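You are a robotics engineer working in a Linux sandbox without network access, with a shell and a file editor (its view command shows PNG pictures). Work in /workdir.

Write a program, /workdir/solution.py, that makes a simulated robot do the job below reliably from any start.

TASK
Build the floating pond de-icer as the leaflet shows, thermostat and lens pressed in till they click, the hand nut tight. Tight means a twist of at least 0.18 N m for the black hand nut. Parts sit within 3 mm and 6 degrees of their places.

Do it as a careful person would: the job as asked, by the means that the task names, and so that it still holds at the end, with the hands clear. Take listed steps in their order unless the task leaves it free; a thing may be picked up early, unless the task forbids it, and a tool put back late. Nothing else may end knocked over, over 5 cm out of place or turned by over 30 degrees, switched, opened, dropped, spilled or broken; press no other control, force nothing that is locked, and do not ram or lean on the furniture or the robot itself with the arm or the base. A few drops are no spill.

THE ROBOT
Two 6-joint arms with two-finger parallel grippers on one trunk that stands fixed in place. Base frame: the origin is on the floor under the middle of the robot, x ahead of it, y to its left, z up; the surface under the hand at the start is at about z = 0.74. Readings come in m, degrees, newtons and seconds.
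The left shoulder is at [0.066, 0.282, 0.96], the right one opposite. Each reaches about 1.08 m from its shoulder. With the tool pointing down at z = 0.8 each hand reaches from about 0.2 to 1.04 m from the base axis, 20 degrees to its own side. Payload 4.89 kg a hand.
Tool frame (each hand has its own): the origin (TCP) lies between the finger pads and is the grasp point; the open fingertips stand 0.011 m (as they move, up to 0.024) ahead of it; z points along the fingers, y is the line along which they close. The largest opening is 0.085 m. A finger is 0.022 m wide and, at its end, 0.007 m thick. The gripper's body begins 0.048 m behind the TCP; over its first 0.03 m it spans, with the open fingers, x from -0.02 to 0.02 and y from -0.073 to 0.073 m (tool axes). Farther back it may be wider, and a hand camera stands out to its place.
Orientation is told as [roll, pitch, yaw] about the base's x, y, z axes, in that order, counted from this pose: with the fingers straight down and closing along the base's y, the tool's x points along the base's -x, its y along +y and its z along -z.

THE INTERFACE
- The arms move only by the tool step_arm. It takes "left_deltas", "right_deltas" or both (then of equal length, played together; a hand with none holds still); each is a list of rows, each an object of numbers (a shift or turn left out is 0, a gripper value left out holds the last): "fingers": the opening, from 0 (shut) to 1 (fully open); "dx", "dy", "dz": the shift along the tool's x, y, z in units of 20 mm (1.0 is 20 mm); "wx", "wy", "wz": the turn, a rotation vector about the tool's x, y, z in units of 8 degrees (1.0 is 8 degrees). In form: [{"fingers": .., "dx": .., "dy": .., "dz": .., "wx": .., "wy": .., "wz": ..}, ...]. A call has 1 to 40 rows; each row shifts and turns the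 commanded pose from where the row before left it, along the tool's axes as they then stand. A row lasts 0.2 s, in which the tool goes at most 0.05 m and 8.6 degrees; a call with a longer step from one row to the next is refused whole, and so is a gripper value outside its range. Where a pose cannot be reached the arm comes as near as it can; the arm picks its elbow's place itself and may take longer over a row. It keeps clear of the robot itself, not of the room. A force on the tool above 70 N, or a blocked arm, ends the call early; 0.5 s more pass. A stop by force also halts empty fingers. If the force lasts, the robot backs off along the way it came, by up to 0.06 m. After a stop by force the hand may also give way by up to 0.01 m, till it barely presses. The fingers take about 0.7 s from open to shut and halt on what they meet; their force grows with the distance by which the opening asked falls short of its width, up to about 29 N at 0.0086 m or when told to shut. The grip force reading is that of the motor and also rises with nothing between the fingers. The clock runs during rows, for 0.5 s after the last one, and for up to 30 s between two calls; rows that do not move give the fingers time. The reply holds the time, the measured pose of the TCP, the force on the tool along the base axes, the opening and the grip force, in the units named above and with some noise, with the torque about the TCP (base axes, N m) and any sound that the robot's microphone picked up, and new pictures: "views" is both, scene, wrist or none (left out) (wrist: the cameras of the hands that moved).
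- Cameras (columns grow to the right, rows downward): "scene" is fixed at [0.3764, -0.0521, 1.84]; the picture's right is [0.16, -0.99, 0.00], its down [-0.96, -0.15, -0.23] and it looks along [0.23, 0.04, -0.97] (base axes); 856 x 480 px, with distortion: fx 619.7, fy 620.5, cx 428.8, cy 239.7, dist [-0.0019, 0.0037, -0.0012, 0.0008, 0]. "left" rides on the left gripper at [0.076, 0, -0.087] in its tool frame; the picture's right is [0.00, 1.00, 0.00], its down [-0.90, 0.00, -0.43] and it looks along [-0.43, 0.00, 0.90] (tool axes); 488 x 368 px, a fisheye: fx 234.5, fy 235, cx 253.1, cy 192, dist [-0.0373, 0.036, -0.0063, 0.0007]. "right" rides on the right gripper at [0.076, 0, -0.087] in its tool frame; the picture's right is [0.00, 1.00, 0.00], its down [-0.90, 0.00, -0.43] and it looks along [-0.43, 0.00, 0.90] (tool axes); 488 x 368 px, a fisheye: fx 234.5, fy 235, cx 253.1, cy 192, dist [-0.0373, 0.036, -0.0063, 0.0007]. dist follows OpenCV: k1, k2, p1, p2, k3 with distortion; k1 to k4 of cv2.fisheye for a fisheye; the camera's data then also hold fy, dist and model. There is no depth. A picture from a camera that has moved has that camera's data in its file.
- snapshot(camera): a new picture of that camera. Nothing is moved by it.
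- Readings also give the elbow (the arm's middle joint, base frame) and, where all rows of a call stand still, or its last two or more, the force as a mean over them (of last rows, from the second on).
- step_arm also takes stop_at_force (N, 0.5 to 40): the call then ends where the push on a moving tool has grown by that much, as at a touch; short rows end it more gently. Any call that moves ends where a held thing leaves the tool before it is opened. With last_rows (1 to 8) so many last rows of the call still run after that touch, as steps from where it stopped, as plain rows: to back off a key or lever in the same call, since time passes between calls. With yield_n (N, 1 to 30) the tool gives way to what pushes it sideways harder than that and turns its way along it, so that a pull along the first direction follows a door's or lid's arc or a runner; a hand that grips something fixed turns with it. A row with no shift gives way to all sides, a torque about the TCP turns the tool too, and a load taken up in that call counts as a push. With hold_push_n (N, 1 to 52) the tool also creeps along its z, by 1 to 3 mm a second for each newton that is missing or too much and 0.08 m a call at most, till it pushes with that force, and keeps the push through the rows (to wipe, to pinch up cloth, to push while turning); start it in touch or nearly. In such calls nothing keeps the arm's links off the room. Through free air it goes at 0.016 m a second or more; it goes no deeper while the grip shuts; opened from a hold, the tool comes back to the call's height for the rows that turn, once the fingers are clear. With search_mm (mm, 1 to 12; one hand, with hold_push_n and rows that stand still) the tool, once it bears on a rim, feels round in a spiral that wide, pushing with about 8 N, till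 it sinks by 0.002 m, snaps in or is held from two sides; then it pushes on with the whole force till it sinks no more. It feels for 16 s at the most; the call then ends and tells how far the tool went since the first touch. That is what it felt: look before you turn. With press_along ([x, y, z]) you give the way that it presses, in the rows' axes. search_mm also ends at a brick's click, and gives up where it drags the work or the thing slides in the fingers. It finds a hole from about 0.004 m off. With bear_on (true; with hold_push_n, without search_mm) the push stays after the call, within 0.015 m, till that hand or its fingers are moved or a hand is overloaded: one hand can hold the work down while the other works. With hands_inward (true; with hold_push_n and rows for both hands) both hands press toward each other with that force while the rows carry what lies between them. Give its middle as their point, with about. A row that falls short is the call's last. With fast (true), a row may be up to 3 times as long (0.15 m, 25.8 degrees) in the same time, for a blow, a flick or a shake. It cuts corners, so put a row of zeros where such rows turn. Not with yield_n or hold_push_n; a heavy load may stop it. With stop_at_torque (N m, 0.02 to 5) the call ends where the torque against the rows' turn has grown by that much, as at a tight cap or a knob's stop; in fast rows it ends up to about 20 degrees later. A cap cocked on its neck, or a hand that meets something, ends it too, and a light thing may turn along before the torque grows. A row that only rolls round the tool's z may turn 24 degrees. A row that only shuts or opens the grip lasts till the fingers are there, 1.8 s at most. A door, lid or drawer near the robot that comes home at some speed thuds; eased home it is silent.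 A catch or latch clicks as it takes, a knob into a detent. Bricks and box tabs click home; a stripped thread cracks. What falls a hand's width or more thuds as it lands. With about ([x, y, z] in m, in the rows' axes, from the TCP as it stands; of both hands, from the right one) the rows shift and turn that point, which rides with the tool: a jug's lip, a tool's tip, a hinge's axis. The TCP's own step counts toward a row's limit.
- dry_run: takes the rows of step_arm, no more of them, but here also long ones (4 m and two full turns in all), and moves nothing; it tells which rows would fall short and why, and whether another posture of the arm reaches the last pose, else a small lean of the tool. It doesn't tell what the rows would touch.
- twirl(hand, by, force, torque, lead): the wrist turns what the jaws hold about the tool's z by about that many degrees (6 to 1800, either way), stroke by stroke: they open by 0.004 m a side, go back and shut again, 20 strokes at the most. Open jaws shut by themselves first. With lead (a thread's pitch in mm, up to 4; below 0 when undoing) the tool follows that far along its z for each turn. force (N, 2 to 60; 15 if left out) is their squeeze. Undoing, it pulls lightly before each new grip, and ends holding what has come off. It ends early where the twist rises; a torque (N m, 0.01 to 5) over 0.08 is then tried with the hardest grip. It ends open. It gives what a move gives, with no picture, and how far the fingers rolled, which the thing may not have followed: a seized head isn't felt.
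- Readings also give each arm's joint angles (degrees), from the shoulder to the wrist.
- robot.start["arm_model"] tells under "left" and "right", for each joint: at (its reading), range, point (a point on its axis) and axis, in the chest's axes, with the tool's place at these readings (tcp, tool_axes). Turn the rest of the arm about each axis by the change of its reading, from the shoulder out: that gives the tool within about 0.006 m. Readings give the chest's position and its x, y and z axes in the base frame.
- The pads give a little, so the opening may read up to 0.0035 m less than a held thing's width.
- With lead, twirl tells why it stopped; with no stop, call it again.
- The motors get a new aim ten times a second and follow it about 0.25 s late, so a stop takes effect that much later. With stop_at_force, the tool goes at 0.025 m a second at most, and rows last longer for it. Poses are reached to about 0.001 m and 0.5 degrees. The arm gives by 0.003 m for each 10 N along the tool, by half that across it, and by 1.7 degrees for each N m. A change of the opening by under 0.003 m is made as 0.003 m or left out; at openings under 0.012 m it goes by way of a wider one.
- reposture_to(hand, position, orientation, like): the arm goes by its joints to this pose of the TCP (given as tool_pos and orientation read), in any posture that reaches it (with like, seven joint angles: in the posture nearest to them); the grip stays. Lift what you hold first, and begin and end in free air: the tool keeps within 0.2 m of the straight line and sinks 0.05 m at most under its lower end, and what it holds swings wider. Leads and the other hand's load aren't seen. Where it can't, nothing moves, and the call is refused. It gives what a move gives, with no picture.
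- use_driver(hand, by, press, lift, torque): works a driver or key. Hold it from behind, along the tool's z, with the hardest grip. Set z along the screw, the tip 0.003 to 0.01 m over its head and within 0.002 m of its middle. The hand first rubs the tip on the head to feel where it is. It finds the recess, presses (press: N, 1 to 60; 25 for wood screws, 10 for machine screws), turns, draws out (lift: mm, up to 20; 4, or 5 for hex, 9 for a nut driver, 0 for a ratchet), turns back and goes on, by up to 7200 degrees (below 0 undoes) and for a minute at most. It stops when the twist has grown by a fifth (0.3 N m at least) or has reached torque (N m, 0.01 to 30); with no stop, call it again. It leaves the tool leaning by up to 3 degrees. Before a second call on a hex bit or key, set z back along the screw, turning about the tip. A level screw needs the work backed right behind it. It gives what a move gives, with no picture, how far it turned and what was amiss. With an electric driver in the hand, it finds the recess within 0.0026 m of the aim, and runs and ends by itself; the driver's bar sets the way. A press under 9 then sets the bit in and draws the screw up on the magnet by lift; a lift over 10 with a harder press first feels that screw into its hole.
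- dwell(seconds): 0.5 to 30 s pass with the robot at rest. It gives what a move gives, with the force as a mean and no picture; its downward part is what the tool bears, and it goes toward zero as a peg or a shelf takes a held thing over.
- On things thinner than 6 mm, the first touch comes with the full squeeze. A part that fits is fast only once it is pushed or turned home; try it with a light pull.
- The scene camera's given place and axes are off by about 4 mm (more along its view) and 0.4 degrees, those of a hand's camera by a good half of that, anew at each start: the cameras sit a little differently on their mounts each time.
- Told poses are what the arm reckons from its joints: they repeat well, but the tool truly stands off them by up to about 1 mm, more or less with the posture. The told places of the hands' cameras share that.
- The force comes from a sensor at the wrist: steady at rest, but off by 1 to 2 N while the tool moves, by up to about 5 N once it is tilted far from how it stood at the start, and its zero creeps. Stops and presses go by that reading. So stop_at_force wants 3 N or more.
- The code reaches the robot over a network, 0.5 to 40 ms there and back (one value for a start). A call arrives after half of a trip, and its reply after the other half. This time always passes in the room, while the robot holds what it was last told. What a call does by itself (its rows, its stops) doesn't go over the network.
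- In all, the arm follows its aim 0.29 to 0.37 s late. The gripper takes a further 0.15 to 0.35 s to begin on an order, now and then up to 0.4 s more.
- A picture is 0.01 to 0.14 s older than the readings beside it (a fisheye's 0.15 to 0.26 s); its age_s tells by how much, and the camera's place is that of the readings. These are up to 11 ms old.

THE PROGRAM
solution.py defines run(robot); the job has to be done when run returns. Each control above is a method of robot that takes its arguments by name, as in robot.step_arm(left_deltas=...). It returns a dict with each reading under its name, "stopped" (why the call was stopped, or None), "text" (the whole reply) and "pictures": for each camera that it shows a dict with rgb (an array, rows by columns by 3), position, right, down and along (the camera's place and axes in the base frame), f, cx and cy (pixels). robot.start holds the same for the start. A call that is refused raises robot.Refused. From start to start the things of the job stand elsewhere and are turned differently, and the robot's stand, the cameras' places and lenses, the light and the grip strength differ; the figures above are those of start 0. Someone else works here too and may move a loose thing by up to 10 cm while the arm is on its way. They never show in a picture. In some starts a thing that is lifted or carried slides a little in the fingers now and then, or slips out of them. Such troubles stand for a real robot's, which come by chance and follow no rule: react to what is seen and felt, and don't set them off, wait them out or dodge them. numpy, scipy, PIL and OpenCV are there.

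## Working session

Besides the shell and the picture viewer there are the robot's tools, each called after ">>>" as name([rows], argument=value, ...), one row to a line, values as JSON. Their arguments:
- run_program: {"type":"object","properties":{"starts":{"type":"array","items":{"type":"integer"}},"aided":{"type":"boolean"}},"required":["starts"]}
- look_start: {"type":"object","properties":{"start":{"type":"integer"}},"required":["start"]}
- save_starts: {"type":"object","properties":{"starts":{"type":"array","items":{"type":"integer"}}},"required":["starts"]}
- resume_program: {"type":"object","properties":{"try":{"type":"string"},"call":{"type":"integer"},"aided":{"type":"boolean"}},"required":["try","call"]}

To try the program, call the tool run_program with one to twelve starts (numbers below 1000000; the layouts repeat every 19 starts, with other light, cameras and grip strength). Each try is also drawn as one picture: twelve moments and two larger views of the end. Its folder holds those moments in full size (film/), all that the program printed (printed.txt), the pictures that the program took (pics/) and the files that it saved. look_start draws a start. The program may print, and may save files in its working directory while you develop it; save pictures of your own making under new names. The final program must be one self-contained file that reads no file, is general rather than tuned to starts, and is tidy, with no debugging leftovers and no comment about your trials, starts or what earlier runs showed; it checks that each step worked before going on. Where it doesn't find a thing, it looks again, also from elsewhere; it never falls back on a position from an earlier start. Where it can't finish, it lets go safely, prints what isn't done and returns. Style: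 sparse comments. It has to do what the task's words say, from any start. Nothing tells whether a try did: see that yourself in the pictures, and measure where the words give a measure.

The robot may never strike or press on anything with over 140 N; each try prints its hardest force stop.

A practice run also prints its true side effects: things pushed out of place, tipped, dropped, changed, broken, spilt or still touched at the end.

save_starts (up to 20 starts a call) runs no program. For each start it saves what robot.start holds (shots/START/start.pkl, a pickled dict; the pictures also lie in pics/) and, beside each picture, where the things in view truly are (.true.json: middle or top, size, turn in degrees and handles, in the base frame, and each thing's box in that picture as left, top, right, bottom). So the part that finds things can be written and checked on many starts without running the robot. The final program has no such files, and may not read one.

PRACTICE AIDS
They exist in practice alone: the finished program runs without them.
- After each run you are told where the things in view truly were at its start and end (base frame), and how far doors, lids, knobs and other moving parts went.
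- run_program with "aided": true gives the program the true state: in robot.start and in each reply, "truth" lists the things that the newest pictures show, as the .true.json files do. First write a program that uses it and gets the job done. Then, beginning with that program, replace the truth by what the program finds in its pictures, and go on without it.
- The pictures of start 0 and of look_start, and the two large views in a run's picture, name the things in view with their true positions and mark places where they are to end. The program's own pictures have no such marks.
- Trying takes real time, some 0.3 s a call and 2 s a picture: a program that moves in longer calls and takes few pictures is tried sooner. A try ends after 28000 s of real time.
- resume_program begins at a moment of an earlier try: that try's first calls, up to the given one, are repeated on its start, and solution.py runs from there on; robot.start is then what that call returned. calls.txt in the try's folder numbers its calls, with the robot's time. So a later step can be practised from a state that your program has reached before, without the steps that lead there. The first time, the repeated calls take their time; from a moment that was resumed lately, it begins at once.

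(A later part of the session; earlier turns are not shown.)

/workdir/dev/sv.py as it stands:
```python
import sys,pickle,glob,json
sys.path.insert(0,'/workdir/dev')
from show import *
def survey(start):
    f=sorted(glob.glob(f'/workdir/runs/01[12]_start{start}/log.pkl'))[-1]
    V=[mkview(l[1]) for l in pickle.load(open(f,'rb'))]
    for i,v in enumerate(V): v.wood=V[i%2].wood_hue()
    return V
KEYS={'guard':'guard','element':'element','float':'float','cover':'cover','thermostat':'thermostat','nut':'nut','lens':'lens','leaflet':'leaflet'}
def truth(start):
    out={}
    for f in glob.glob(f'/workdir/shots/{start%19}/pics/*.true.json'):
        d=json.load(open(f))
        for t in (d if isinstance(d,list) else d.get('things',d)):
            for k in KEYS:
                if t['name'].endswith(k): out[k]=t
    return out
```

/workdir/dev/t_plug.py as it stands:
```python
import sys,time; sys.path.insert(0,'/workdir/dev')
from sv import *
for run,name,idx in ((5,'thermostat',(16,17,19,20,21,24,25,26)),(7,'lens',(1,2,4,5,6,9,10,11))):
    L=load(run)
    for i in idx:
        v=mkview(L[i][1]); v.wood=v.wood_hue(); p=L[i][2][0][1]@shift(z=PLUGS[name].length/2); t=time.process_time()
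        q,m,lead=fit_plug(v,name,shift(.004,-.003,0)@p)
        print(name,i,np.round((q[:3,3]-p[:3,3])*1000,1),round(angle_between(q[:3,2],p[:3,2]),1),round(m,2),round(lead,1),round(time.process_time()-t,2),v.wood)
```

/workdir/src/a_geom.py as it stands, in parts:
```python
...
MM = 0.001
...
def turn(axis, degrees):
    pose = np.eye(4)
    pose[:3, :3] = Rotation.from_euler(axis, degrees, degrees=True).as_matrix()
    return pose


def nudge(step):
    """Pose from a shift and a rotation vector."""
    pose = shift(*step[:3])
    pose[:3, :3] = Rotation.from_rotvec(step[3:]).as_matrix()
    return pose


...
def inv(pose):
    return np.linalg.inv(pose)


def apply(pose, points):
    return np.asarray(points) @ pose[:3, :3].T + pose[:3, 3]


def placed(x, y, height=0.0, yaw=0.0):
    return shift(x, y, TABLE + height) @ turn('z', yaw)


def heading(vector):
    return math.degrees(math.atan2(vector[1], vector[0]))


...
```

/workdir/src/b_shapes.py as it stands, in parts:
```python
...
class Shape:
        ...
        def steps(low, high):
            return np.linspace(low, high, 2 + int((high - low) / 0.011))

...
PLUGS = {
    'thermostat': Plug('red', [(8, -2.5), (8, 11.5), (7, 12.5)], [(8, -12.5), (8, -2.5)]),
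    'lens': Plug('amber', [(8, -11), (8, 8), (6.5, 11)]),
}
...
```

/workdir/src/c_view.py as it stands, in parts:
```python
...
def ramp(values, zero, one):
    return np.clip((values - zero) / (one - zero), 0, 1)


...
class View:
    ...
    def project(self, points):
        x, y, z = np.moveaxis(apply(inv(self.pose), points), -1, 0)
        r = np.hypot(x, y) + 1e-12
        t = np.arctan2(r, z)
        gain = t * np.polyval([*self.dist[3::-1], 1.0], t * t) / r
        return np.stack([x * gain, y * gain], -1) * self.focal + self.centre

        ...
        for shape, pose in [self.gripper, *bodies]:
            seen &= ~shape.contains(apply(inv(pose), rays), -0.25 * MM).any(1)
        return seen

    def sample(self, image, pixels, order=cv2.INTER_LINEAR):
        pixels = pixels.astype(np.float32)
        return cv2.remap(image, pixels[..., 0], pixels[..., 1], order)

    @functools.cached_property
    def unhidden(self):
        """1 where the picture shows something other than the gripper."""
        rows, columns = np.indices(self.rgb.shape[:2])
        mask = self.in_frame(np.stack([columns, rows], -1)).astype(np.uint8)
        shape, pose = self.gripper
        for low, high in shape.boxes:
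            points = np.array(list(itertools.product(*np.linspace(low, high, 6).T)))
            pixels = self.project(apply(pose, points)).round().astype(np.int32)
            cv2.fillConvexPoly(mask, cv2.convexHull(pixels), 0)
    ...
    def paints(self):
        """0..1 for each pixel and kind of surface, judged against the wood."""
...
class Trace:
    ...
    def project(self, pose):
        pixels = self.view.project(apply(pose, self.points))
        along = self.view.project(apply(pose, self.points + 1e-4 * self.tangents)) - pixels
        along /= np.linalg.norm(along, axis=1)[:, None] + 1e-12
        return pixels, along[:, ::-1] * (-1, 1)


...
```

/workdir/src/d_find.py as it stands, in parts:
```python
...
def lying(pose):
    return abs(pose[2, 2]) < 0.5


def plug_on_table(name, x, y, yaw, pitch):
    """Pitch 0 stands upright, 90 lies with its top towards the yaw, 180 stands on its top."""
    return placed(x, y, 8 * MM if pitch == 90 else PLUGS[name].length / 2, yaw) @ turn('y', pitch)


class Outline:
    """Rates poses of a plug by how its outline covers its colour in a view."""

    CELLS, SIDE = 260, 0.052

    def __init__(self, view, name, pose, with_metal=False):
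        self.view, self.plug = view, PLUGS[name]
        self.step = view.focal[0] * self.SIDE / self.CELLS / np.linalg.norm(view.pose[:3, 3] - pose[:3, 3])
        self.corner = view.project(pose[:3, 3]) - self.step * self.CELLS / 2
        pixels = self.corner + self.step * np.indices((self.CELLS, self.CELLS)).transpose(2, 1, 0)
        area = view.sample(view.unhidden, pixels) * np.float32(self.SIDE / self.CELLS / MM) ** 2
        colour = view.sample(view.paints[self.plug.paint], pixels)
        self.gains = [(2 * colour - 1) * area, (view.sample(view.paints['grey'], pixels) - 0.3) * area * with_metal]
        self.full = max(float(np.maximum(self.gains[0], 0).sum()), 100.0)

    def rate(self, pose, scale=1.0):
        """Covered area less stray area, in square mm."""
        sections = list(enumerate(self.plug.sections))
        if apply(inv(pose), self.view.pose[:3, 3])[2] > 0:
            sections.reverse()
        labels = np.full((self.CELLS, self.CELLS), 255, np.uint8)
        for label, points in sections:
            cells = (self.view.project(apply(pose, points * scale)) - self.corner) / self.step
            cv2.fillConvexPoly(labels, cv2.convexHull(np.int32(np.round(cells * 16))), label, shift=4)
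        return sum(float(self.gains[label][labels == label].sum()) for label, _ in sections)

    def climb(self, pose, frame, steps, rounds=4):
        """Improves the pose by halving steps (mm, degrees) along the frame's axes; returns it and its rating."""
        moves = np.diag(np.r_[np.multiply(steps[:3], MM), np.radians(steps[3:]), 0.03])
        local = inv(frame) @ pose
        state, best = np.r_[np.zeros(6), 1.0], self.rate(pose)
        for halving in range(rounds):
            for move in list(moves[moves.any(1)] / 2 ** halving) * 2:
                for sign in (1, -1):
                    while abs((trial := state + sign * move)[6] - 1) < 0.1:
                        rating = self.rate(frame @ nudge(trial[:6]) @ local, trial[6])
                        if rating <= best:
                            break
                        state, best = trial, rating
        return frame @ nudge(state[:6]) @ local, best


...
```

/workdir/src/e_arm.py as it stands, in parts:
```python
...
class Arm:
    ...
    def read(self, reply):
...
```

```bash
cd /workdir; cut -c1-260 runs/006_start10/printed.txt | head -70; echo =====;  cut -c1-300 runs/010_start10/printed.txt | tail -30; cat dev/t_find.py; head -c 1500 shots/13/pics/000_scene.true.json
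```

```text
dict_keys(['stopped', 'text', 'clock', 'left_tool_pos', 'left_orientation', 'left_force', 'left_mean force', 'left_wrist_torque', 'left_grip_width', 'left_grasp_force', 'left_joint angles', 'left_elbow', 'right_tool_pos', 'right_orientation', 'right_force', 'r
calib [ 3.25  0.72 -1.97 -0.31  0.39  0.07] (588.7,9.2,-0.0) yaw 2.8 tilt 0.0 0.5123867547488089 0.587948604342047
study float (529.4,212.2,-0.0) yaw 6.9 tilt 0.0 guess (529.0,214.0,0.0) yaw 7.0 tilt 0.0 0.47 0.53
touch False
study float (529.6,212.3,0.0) yaw 10.0 tilt 0.0 guess (529.4,212.2,-0.0) yaw 6.9 tilt 0.0 0.44 0.38
shut 252.0 (529.6,276.8,26.9) yaw -0.1 tilt 0.1 F [-0.03  0.55  0.17] T [ 0.02 -0.05  0.  ] w 0.0448 37.3 []
lifted 253.7 (529.6,277.1,46.7) yaw -0.1 tilt 0.1 F [ 0.06  0.09 -1.34] T [ 0.09  0.02 -0.01] w 0.0448 36.9 []
in hand float [-0.1 -0.8 -0.4  1.1  4.5  0.2] 0.48 0.48
in hand float [ 0.8  0.9  0.   0.3 -3.5 -0.4] 0.75 0.55
base (588.3,9.0,-0.0) yaw 2.8 tilt 0.0 0.32967032967032966
in hand float [-0.1 -0.1  0.  -0.1 -0.7 -0.1] 0.72 0.59
base (588.3,9.3,-0.0) yaw 2.8 tilt 0.0 0.6125
lowered False gap -2.7 269.0 (589.9,73.3,59.9) yaw -0.4 tilt 0.9 F [0.25 0.99 0.63] T [-0.19  0.09  0.02] w 0.0448 37.3 []
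study float (589.2,3.5,36.0) yaw 2.6 tilt 0.0 guess (588.3,9.3,36.0) yaw 2.8 tilt 0.0 0.49 0.47
study element (589.4,6.1,10.0) yaw 2.0 tilt 0.0 guess (588.3,9.3,10.0) yaw 2.8 tilt 0.0 0.52 0.7
study float (588.3,6.4,36.0) yaw 5.5 tilt 0.0 guess (589.2,3.5,36.0) yaw 2.6 tilt 0.0 0.52 0.4
study cover (717.0,-245.5,0.0) yaw -7.0 tilt 0.0 guess (717.0,-246.0,0.0) yaw -7.0 tilt 0.0 0.76 0.83
touch False
study cover (716.9,-245.5,0.0) yaw -7.0 tilt 0.0 guess (717.0,-245.5,0.0) yaw -7.0 tilt 0.0 0.75 0.71
shut 295.8 (717.0,-245.5,29.3) yaw -7.1 tilt 0.1 F [0.48 0.08 0.41] T [-0.02  0.04  0.  ] w 0.0339 37.6 []
lifted 297.5 (716.7,-245.6,49.0) yaw -7.1 tilt 0.1 F [ 0.59  0.2  -0.74] T [-0.07  0.09  0.01] w 0.0339 38.2 []
in hand cover [ 0.2  0.7 -0.8 -0.1 -0.3  0. ] 0.72 0.78
in hand cover [ 0.3 -0.5 -0.2  0.   0.2 -0.1] 0.71 0.77
lowered False gap -3.0 307.7 (589.7,5.3,99.5) yaw 1.7 tilt 0.4 F [ 0.61 -0.19 -0.14] T [0.03 0.09 0.  ] w 0.0339 38.2 []
study cover (588.6,6.1,74.0) yaw 2.6 tilt 0.0 guess (589.4,6.1,74.0) yaw 2.0 tilt 0.0 0.63 0.51
study nut (660.6,-366.1,-0.0) yaw 6.0 tilt 0.0 guess (661.0,-367.0,0.0) yaw -16.0 tilt 0.0 0.7 0.67
touch False
study nut (660.6,-366.3,-0.0) yaw 5.9 tilt 0.0 guess (660.6,-366.1,-0.0) yaw 6.0 tilt 0.0 0.61 0.71
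shut 325.9 (660.5,-366.8,29.5) yaw -16.4 tilt 0.3 F [0.49 0.06 0.45] T [-0.04  0.11  0.03] w 0.0339 36.7 []
lifted 327.5 (660.1,-366.7,48.9) yaw -16.4 tilt 0.3 F [ 0.67 -0.17 -0.16] T [0.04 0.05 0.  ] w 0.0339 37.7 []
in hand nut [-0.9 -0.3  0.6  0.2 -0.3  0.2] 0.64 0.71
in hand nut [-0.   0.4  0.2 -0.1  6.4  0.2] 0.51 0.66
base (588.5,5.7,74.0) yaw 1.4 tilt 0.0 0.5291828793774319
in hand nut [ 0.1 -0.2 -0.1  0.2 -6.8 -0.1] 0.53 0.69
base (587.9,5.4,74.0) yaw 0.6 tilt 0.0 0.5019011406844106
lowered True gap 2.0 340.0 (587.1,5.1,123.2) yaw -18.4 tilt 1.0 F [0.78 0.31 0.46] T [-0.04  0.09  0.  ] w 0.0339 37.7 []
=====
[('guard', [0.588, 0.005, 0.79], -129.0, 0), ('cover', [0.588, 0.005, 0.817], -130.0, 0), ('d nut', [0.588, 0.005, 0.835], -176.0, 0)]
clock: 525.3
left_tool_pos: [0.4506, 0.3491, 0.9508]
left_orientation: [-0.1, 0.0, -0.2]
left_force: [-0.3, 0.8, -0.4]
left_mean force: [-0.35, 0.72, -0.19]
left_wrist_torque: [-0.13, -0.05, 0.01]
left_grip_width: 0.0621
left_grasp_force: 0.1
left_joint angles: [-9.5, -9.6, 0.0, 128.0, 118.3, 89.9, -9.7]
left_elbow: [-0.0091, 0.401, 1.3791]
right_tool_pos: [0.5877, 0.0054, 0.8506]
right_orientation: [-0.4, 0.0, 115.3]
right_force: [2.8, 1.1, 7.0]
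right_mean force: [0.64, 0.44, 8.91]
right_wrist_torque: [-0.21, 0.24, 0.07]
right_grip_width: 0.0317
right_grasp_force: 38.0
right_joint angles: [27.5, 34.1, 0.0, 90.0, 124.5, 90.0, -87.8]
right_elbow: [0.268, -0.3039, 1.3119]
right joints allow a turn about the tool's z of: [260.0, -80.0]
chest position: [-0.0003, -0.0, 0.96]
chest axes: [[1.0, 0.0, 0.0002], [0.0, 1.0, 0.0], [-0.0002, 0.0, 1.0]]
ease 526.6 (587.7,5.5,110.5) yaw 115.2 tilt 0.3 F [-0.1  -0.15  5.38] T [-0.03 -0.1  -0.04] w 0.0317 38.0 []
ease 527.9 (587.4,5.3,110.5) yaw 115.1 tilt 0.3 F [0.32 0.12 1.58] T [-0.24  0.62  0.1 ] w 0.0317 38.0 []
ease 530.1 (587.5,5.1,112.5) yaw 115.1 tilt 0.3 F [0.83 0.27 0.46] T [-0.03  0.09  0.01] w 0.0317 38.5 []
ease 531.4 (587.3,5.2,114.7) yaw 115.1 tilt 0.3 F [0.68 0.3  0.16] T [-0.05  0.12  0.01] w 0.0317 37.8 []
ease 532.6 (587.7,5.2,116.7) yaw 115.1 tilt 0.3 F [ 0.6   0.07 -0.05] T [0.  0.1 0. ] w 0.0317 37.6 []
[('guard', [0.588, 0.005, 0.797], -130.0, 0), ('cover', [0.588, 0.005, 0.824], -131.0, 0), ('d nut', [0.588, 0.005, 0.842], -176.0, 0)]
[('guard', [0.584, 0.009, 0.79], -130.0, 0), ('cover', [0.584, 0.009, 0.817], -131.0, 0), ('d nut', [0.584, 0.009, 0.835], -177.0, 0)]
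import sys,time; sys.path.insert(0,'/workdir/dev')
from sv import *
ims=[]
RAD=dict(float=.09,guard=.075,cover=.06,element=.057,nut=.018,thermostat=.012,lens=.012)
for s in range(19,38):
    V=survey(s); T=truth(s); t0=time.process_time()
    C=Chart(V[:4],(.7,0),.7); line=f'{s} '
    L,_=C.find('leaflet',yaws=range(-12,13,2))
    taken=[(L@shift(x,y),.06) for x in (.05,.12,.2,.28) for y in np.linspace(-.16,.16,5)]
    for n in RAD:
        oth=taken+[(placed(*T[m]['centre'][:2]),RAD[m]+RAD[n]*.7) for m in RAD if m!=n]
        p,sc=C.find(n,oth)
        vals=[]
        i,j=np.round((p[:2,3]-C.points[0,0,:2])/C.CELL).astype(int)
        x,y,_=np.moveaxis((C.points-p[:3,3])/MM,-1,0)
        for paint,h,reg,sh in PATTERNS[n]: vals.append(round(float(C.layer(paint,h)[0][reg(x,y)].mean()),2))
        q,s2=C.find(n,oth+[(p,RAD[n]+.02)])
        line+=f'{n[:4]} {sc:.2f}/{s2:.2f}'+(f'@{np.round(q[:2,3],2)}' if s2>.6 else '')+(f'{vals}' if n in ('element','nut') else '')+' | '
    print(line)
    w,seen=C.layer('wood',0); ims.append(cv2.resize(np.uint8(np.dstack([w,w,seen])*255)[::-1,::-1],(300,300),interpolation=cv2.INTER_AREA))
save('a',grid_(ims,5))
{"time_s": 0.0, "things": [{"name": "slotted heater guard", "centre": [0.795, 0.005, 0.79], "size": [0.146, 0.146, 0.101], "yaw": -86.0, "tilt": 0, "foot_top_z": [0.74, 0.841], "box": [414, 202, 486, 266]}, {"name": "heating element", "centre": [0.714, -0.177, 0.774], "size": [0.111, 0.111, 0.071], "yaw": -134.0, "tilt": 0, "foot_top_z": [0.739, 0.81], "box": [417, 283, 480, 333]}, {"name": "ring float", "centre": [0.706, 0.225, 0.759], "size": [0.176, 0.176, 0.038], "yaw": -73.0, "tilt": 0, "foot_top_z": [0.74, 0.778], "box": [340, 171, 416, 220]}, {"name": "teal cover", "centre": [0.608, -0.345, 0.748], "size": [0.116, 0.116, 0.017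], "yaw": -178.0, "tilt": 0, "foot_top_z": [0.74, 0.757], "box": [386, 372, 467, 442]}, {"name": "red thermostat", "centre": [0.912, -0.12, 0.748], "size": [0.016, 0.016, 0.025], "yaw": -94.0, "tilt": 90, "foot_top_z": [0.74, 0.756], "box": [524, 257, 537, 270]}, {"name": "black hand nut", "centre": [0.852, -0.378, 0.749], "size": [0.034, 0.034, 0.019], "yaw": -44.0, "tilt": 0, "foot_top_z": [0.74, 0.759], "box": [572, 358, 596, 380]}, {"name": "amber lens", "centre": [1.001, 0.229, 0.748], "size": [0.016, 0.016, 0.022], "yaw": -173.0, "tilt": 90, "foot_top_z": [0.74, 0.756]}]}
```

```bash
cd /workdir; df -h /workdir | tail -1; du -sh runs/005_start10 runs/011_start19; ls runs/005_start10 runs/005_start10/pics | head -30; python3 - <<'E'
import re
s=open('src/d_find.py').read()
a=s.index('class Outline:')
s=s[:a]+'''class Outline:
    """Rates poses of a plug by how its outline covers its colour in a view."""

    CELLS, SIDE = 300, 0.054

    def __init__(self, view, name, pose, with_metal=False):
        self.view, self.plug = view, PLUGS[name]
        self.step = view.focal[0] * self.SIDE / self.CELLS / np.linalg.norm(view.pose[:3, 3] - pose[:3, 3])
        self.corner = view.project(pose[:3, 3]) - self.step * self.CELLS / 2
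        pixels = self.corner + self.step * np.indices((self.CELLS, self.CELLS)).transpose(2, 1, 0)
        area = view.sample(view.unhidden, pixels) * np.float32(self.SIDE / self.CELLS / MM) ** 2
        colour = ramp(view.sample(view.matte(self.plug.paint), pixels, cv2.INTER_CUBIC), 0.25, 0.7)
        self.gains = [(2 * colour - 1) * area, (view.sample(view.paints['grey'], pixels) - 0.3) * area * with_metal]
        self.full = max(float(np.maximum(self.gains[0], 0).sum()), 100.0)

    def rate(self, pose):
        """Covered area less stray area, in square mm."""
        sections = list(enumerate(self.plug.sections))
        if apply(inv(pose), self.view.pose[:3, 3])[2] > 0:
            sections.reverse()
        labels = np.full((self.CELLS, self.CELLS), 255, np.uint8)
        for label, points in sections:
            cells = (self.view.project(apply(pose, points)) - self.corner) / self.step
            cv2.fillConvexPoly(labels, cv2.convexHull(np.int32(np.round(cells * 16))), label, shift=4)
        return sum(float(self.gains[label][labels == label].sum()) for label, _ in sections)

    def climb(self, pose, frame, steps, rounds=5):
        """Improves the pose by halving steps (mm, degrees) along the frame's axes; returns it and its rating."""
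        moves = np.diag(np.r_[np.multiply(steps[:3], MM), np.radians(steps[3:])])
        local, state, best = inv(frame) @ pose, np.zeros(6), self.rate(pose)
        for halving in range(rounds):
            for move in list(moves[moves.any(1)] / 2 ** halving) * 2:
                for sign in (1, -1):
                    while (rating := self.rate(frame @ nudge(state + sign * move) @ local)) > best:
                        state, best = state + sign * move, rating
        return frame @ nudge(state) @ local, best

    def settle(self, pose, step=2.0, rounds=5):
        """The same for a plug that rests on the table."""
        return self.climb(pose, footing(pose), [step, step, 0, 0, 0, 4 * step * lying(pose)], rounds)


def fit_plug(view, name, pose, pitches=(90, 0, 180)):
    """Tells how a plug rests on the table. Returns its pose, the fit's quality and its lead over the reverse."""
    outline = Outline(view, name, pose, with_metal=True)
    starts = [plug_on_table(name, *pose[:2, 3], yaw, pitch)
              for pitch in pitches for yaw in range(0, 360, 45 if pitch == 90 else 360)]
    pose, _ = max((outline.settle(start, 3, 4) for start in starts), key=lambda fit: fit[1])
    fits = sorted((outline.settle(pose @ turn('y', flip), 1) for flip in (0, 180)), key=lambda fit: -fit[1])
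    return fits[0][0], fits[0][1] / outline.full, fits[0][1] - fits[1][1]


'''
s=s.replace('''def plug_on_table(name''','''def footing(pose):
    """The level frame on the table under a part; for one that lies, x points to its top."""
    return placed(*pose[:2, 3], 0, heading(pose[:3, 2] if lying(pose) else pose[:3, 0]))


def plug_on_table(name''')
open('src/d_find.py','w').write(s)
s=open('src/c_view.py').read()
s=s.replace('''    @functools.cached_property
    def tensor(self):''','''    def matte(self, paint):
        """The share of each pixel that red or amber covers, whatever the shading."""
        rgb = self.rgb.astype(np.float32)
        excess = rgb[..., 0] - (rgb[..., 1] * math.exp(self.wood[0]) + rgb[..., 2] * math.exp(sum(self.wood))) / 2
        near = np.ones((5, 5), np.uint8)
        peak = cv2.dilate(cv2.GaussianBlur(excess, (0, 0), 0.8), near)
        return np.clip(excess / np.maximum(peak, 12), 0, 1) * cv2.dilate(self.paints[paint], near)

    @functools.cached_property
    def tensor(self):''')
open('src/c_view.py','w').write(s)
E
python3 dev/t_plug.py
```

```text
/dev/vda        252G  1.8G   80G   3% /
34M	runs/005_start10
11M	runs/011_start19
runs/005_start10:
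calls.txt
film
film.png
log.pkl
pics
printed.txt
solution.py

runs/005_start10/pics:
000_left.json
000_left.png
000_right.json
000_right.png
000_scene.json
000_scene.png
001_scene.json
001_scene.png
003_right.json
003_right.png
004_right.json
004_right.png
009_right.json
009_right.png
014_right.json
014_right.png
024_right.json
024_right.png
026_right.json
026_right.png
thermostat 16 [-0. -0.  0.] 4.2 1.23 195.6 0.16 [0.1875538 0.2146213]
thermostat 17 [-0.9 -0.2  0. ] 1.3 1.2 195.6 0.17 [0.18867628 0.21802458]
thermostat 19 [-0.4  0.   0. ] 7.4 1.15 177.0 0.16 [0.1865871  0.20482618]
thermostat 20 [-0.1 -0.5  0. ] 0.2 1.19 117.0 0.16 [0.18401478 0.20304367]
thermostat 21 [0.2 0.2 0. ] 1.2 1.28 129.8 0.16 [0.1846513  0.20360109]
thermostat 24 [-0.1  0.2  0. ] 0.0 0.86 137.6 0.17 [0.19369757 0.20660025]
thermostat 25 [0.9 0.1 0. ] 0.0 0.92 223.3 0.16 [0.18832588 0.20382369]
thermostat 26 [1.4 0.3 0. ] 0.0 0.91 199.0 0.16 [0.18953839 0.20307091]
lens 1 [-0.6  0.5 -0. ] 1.5 0.97 0.9 0.1 [0.09738234 0.16431656]
lens 2 [-1.6  1.4  3. ] 90.0 0.97 1.2 0.1 [0.10151929 0.16744754]
lens 4 [-0.2  0.7 -0. ] 0.1 0.97 0.9 0.1 [0.10111532 0.16350126]
lens 5 [ 0.   0.6 -0. ] 0.6 0.96 0.5 0.1 [0.09591906 0.15720344]
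lens 6 [ 0.  -0.1  0. ] 0.1 0.97 1.4 0.1 [0.09497547 0.1559847 ]
lens 9 [ 0.4 -1.7  0. ] 0.0 0.96 6.3 0.09 [0.10152926 0.16060072]
lens 10 [0.1 0.3 0. ] 0.0 0.99 5.3 0.09 [0.10553529 0.16292128]
lens 11 [ 0.2 -0.4  0. ] 0.0 0.98 6.7 0.09 [0.10525069 0.16163191]
```

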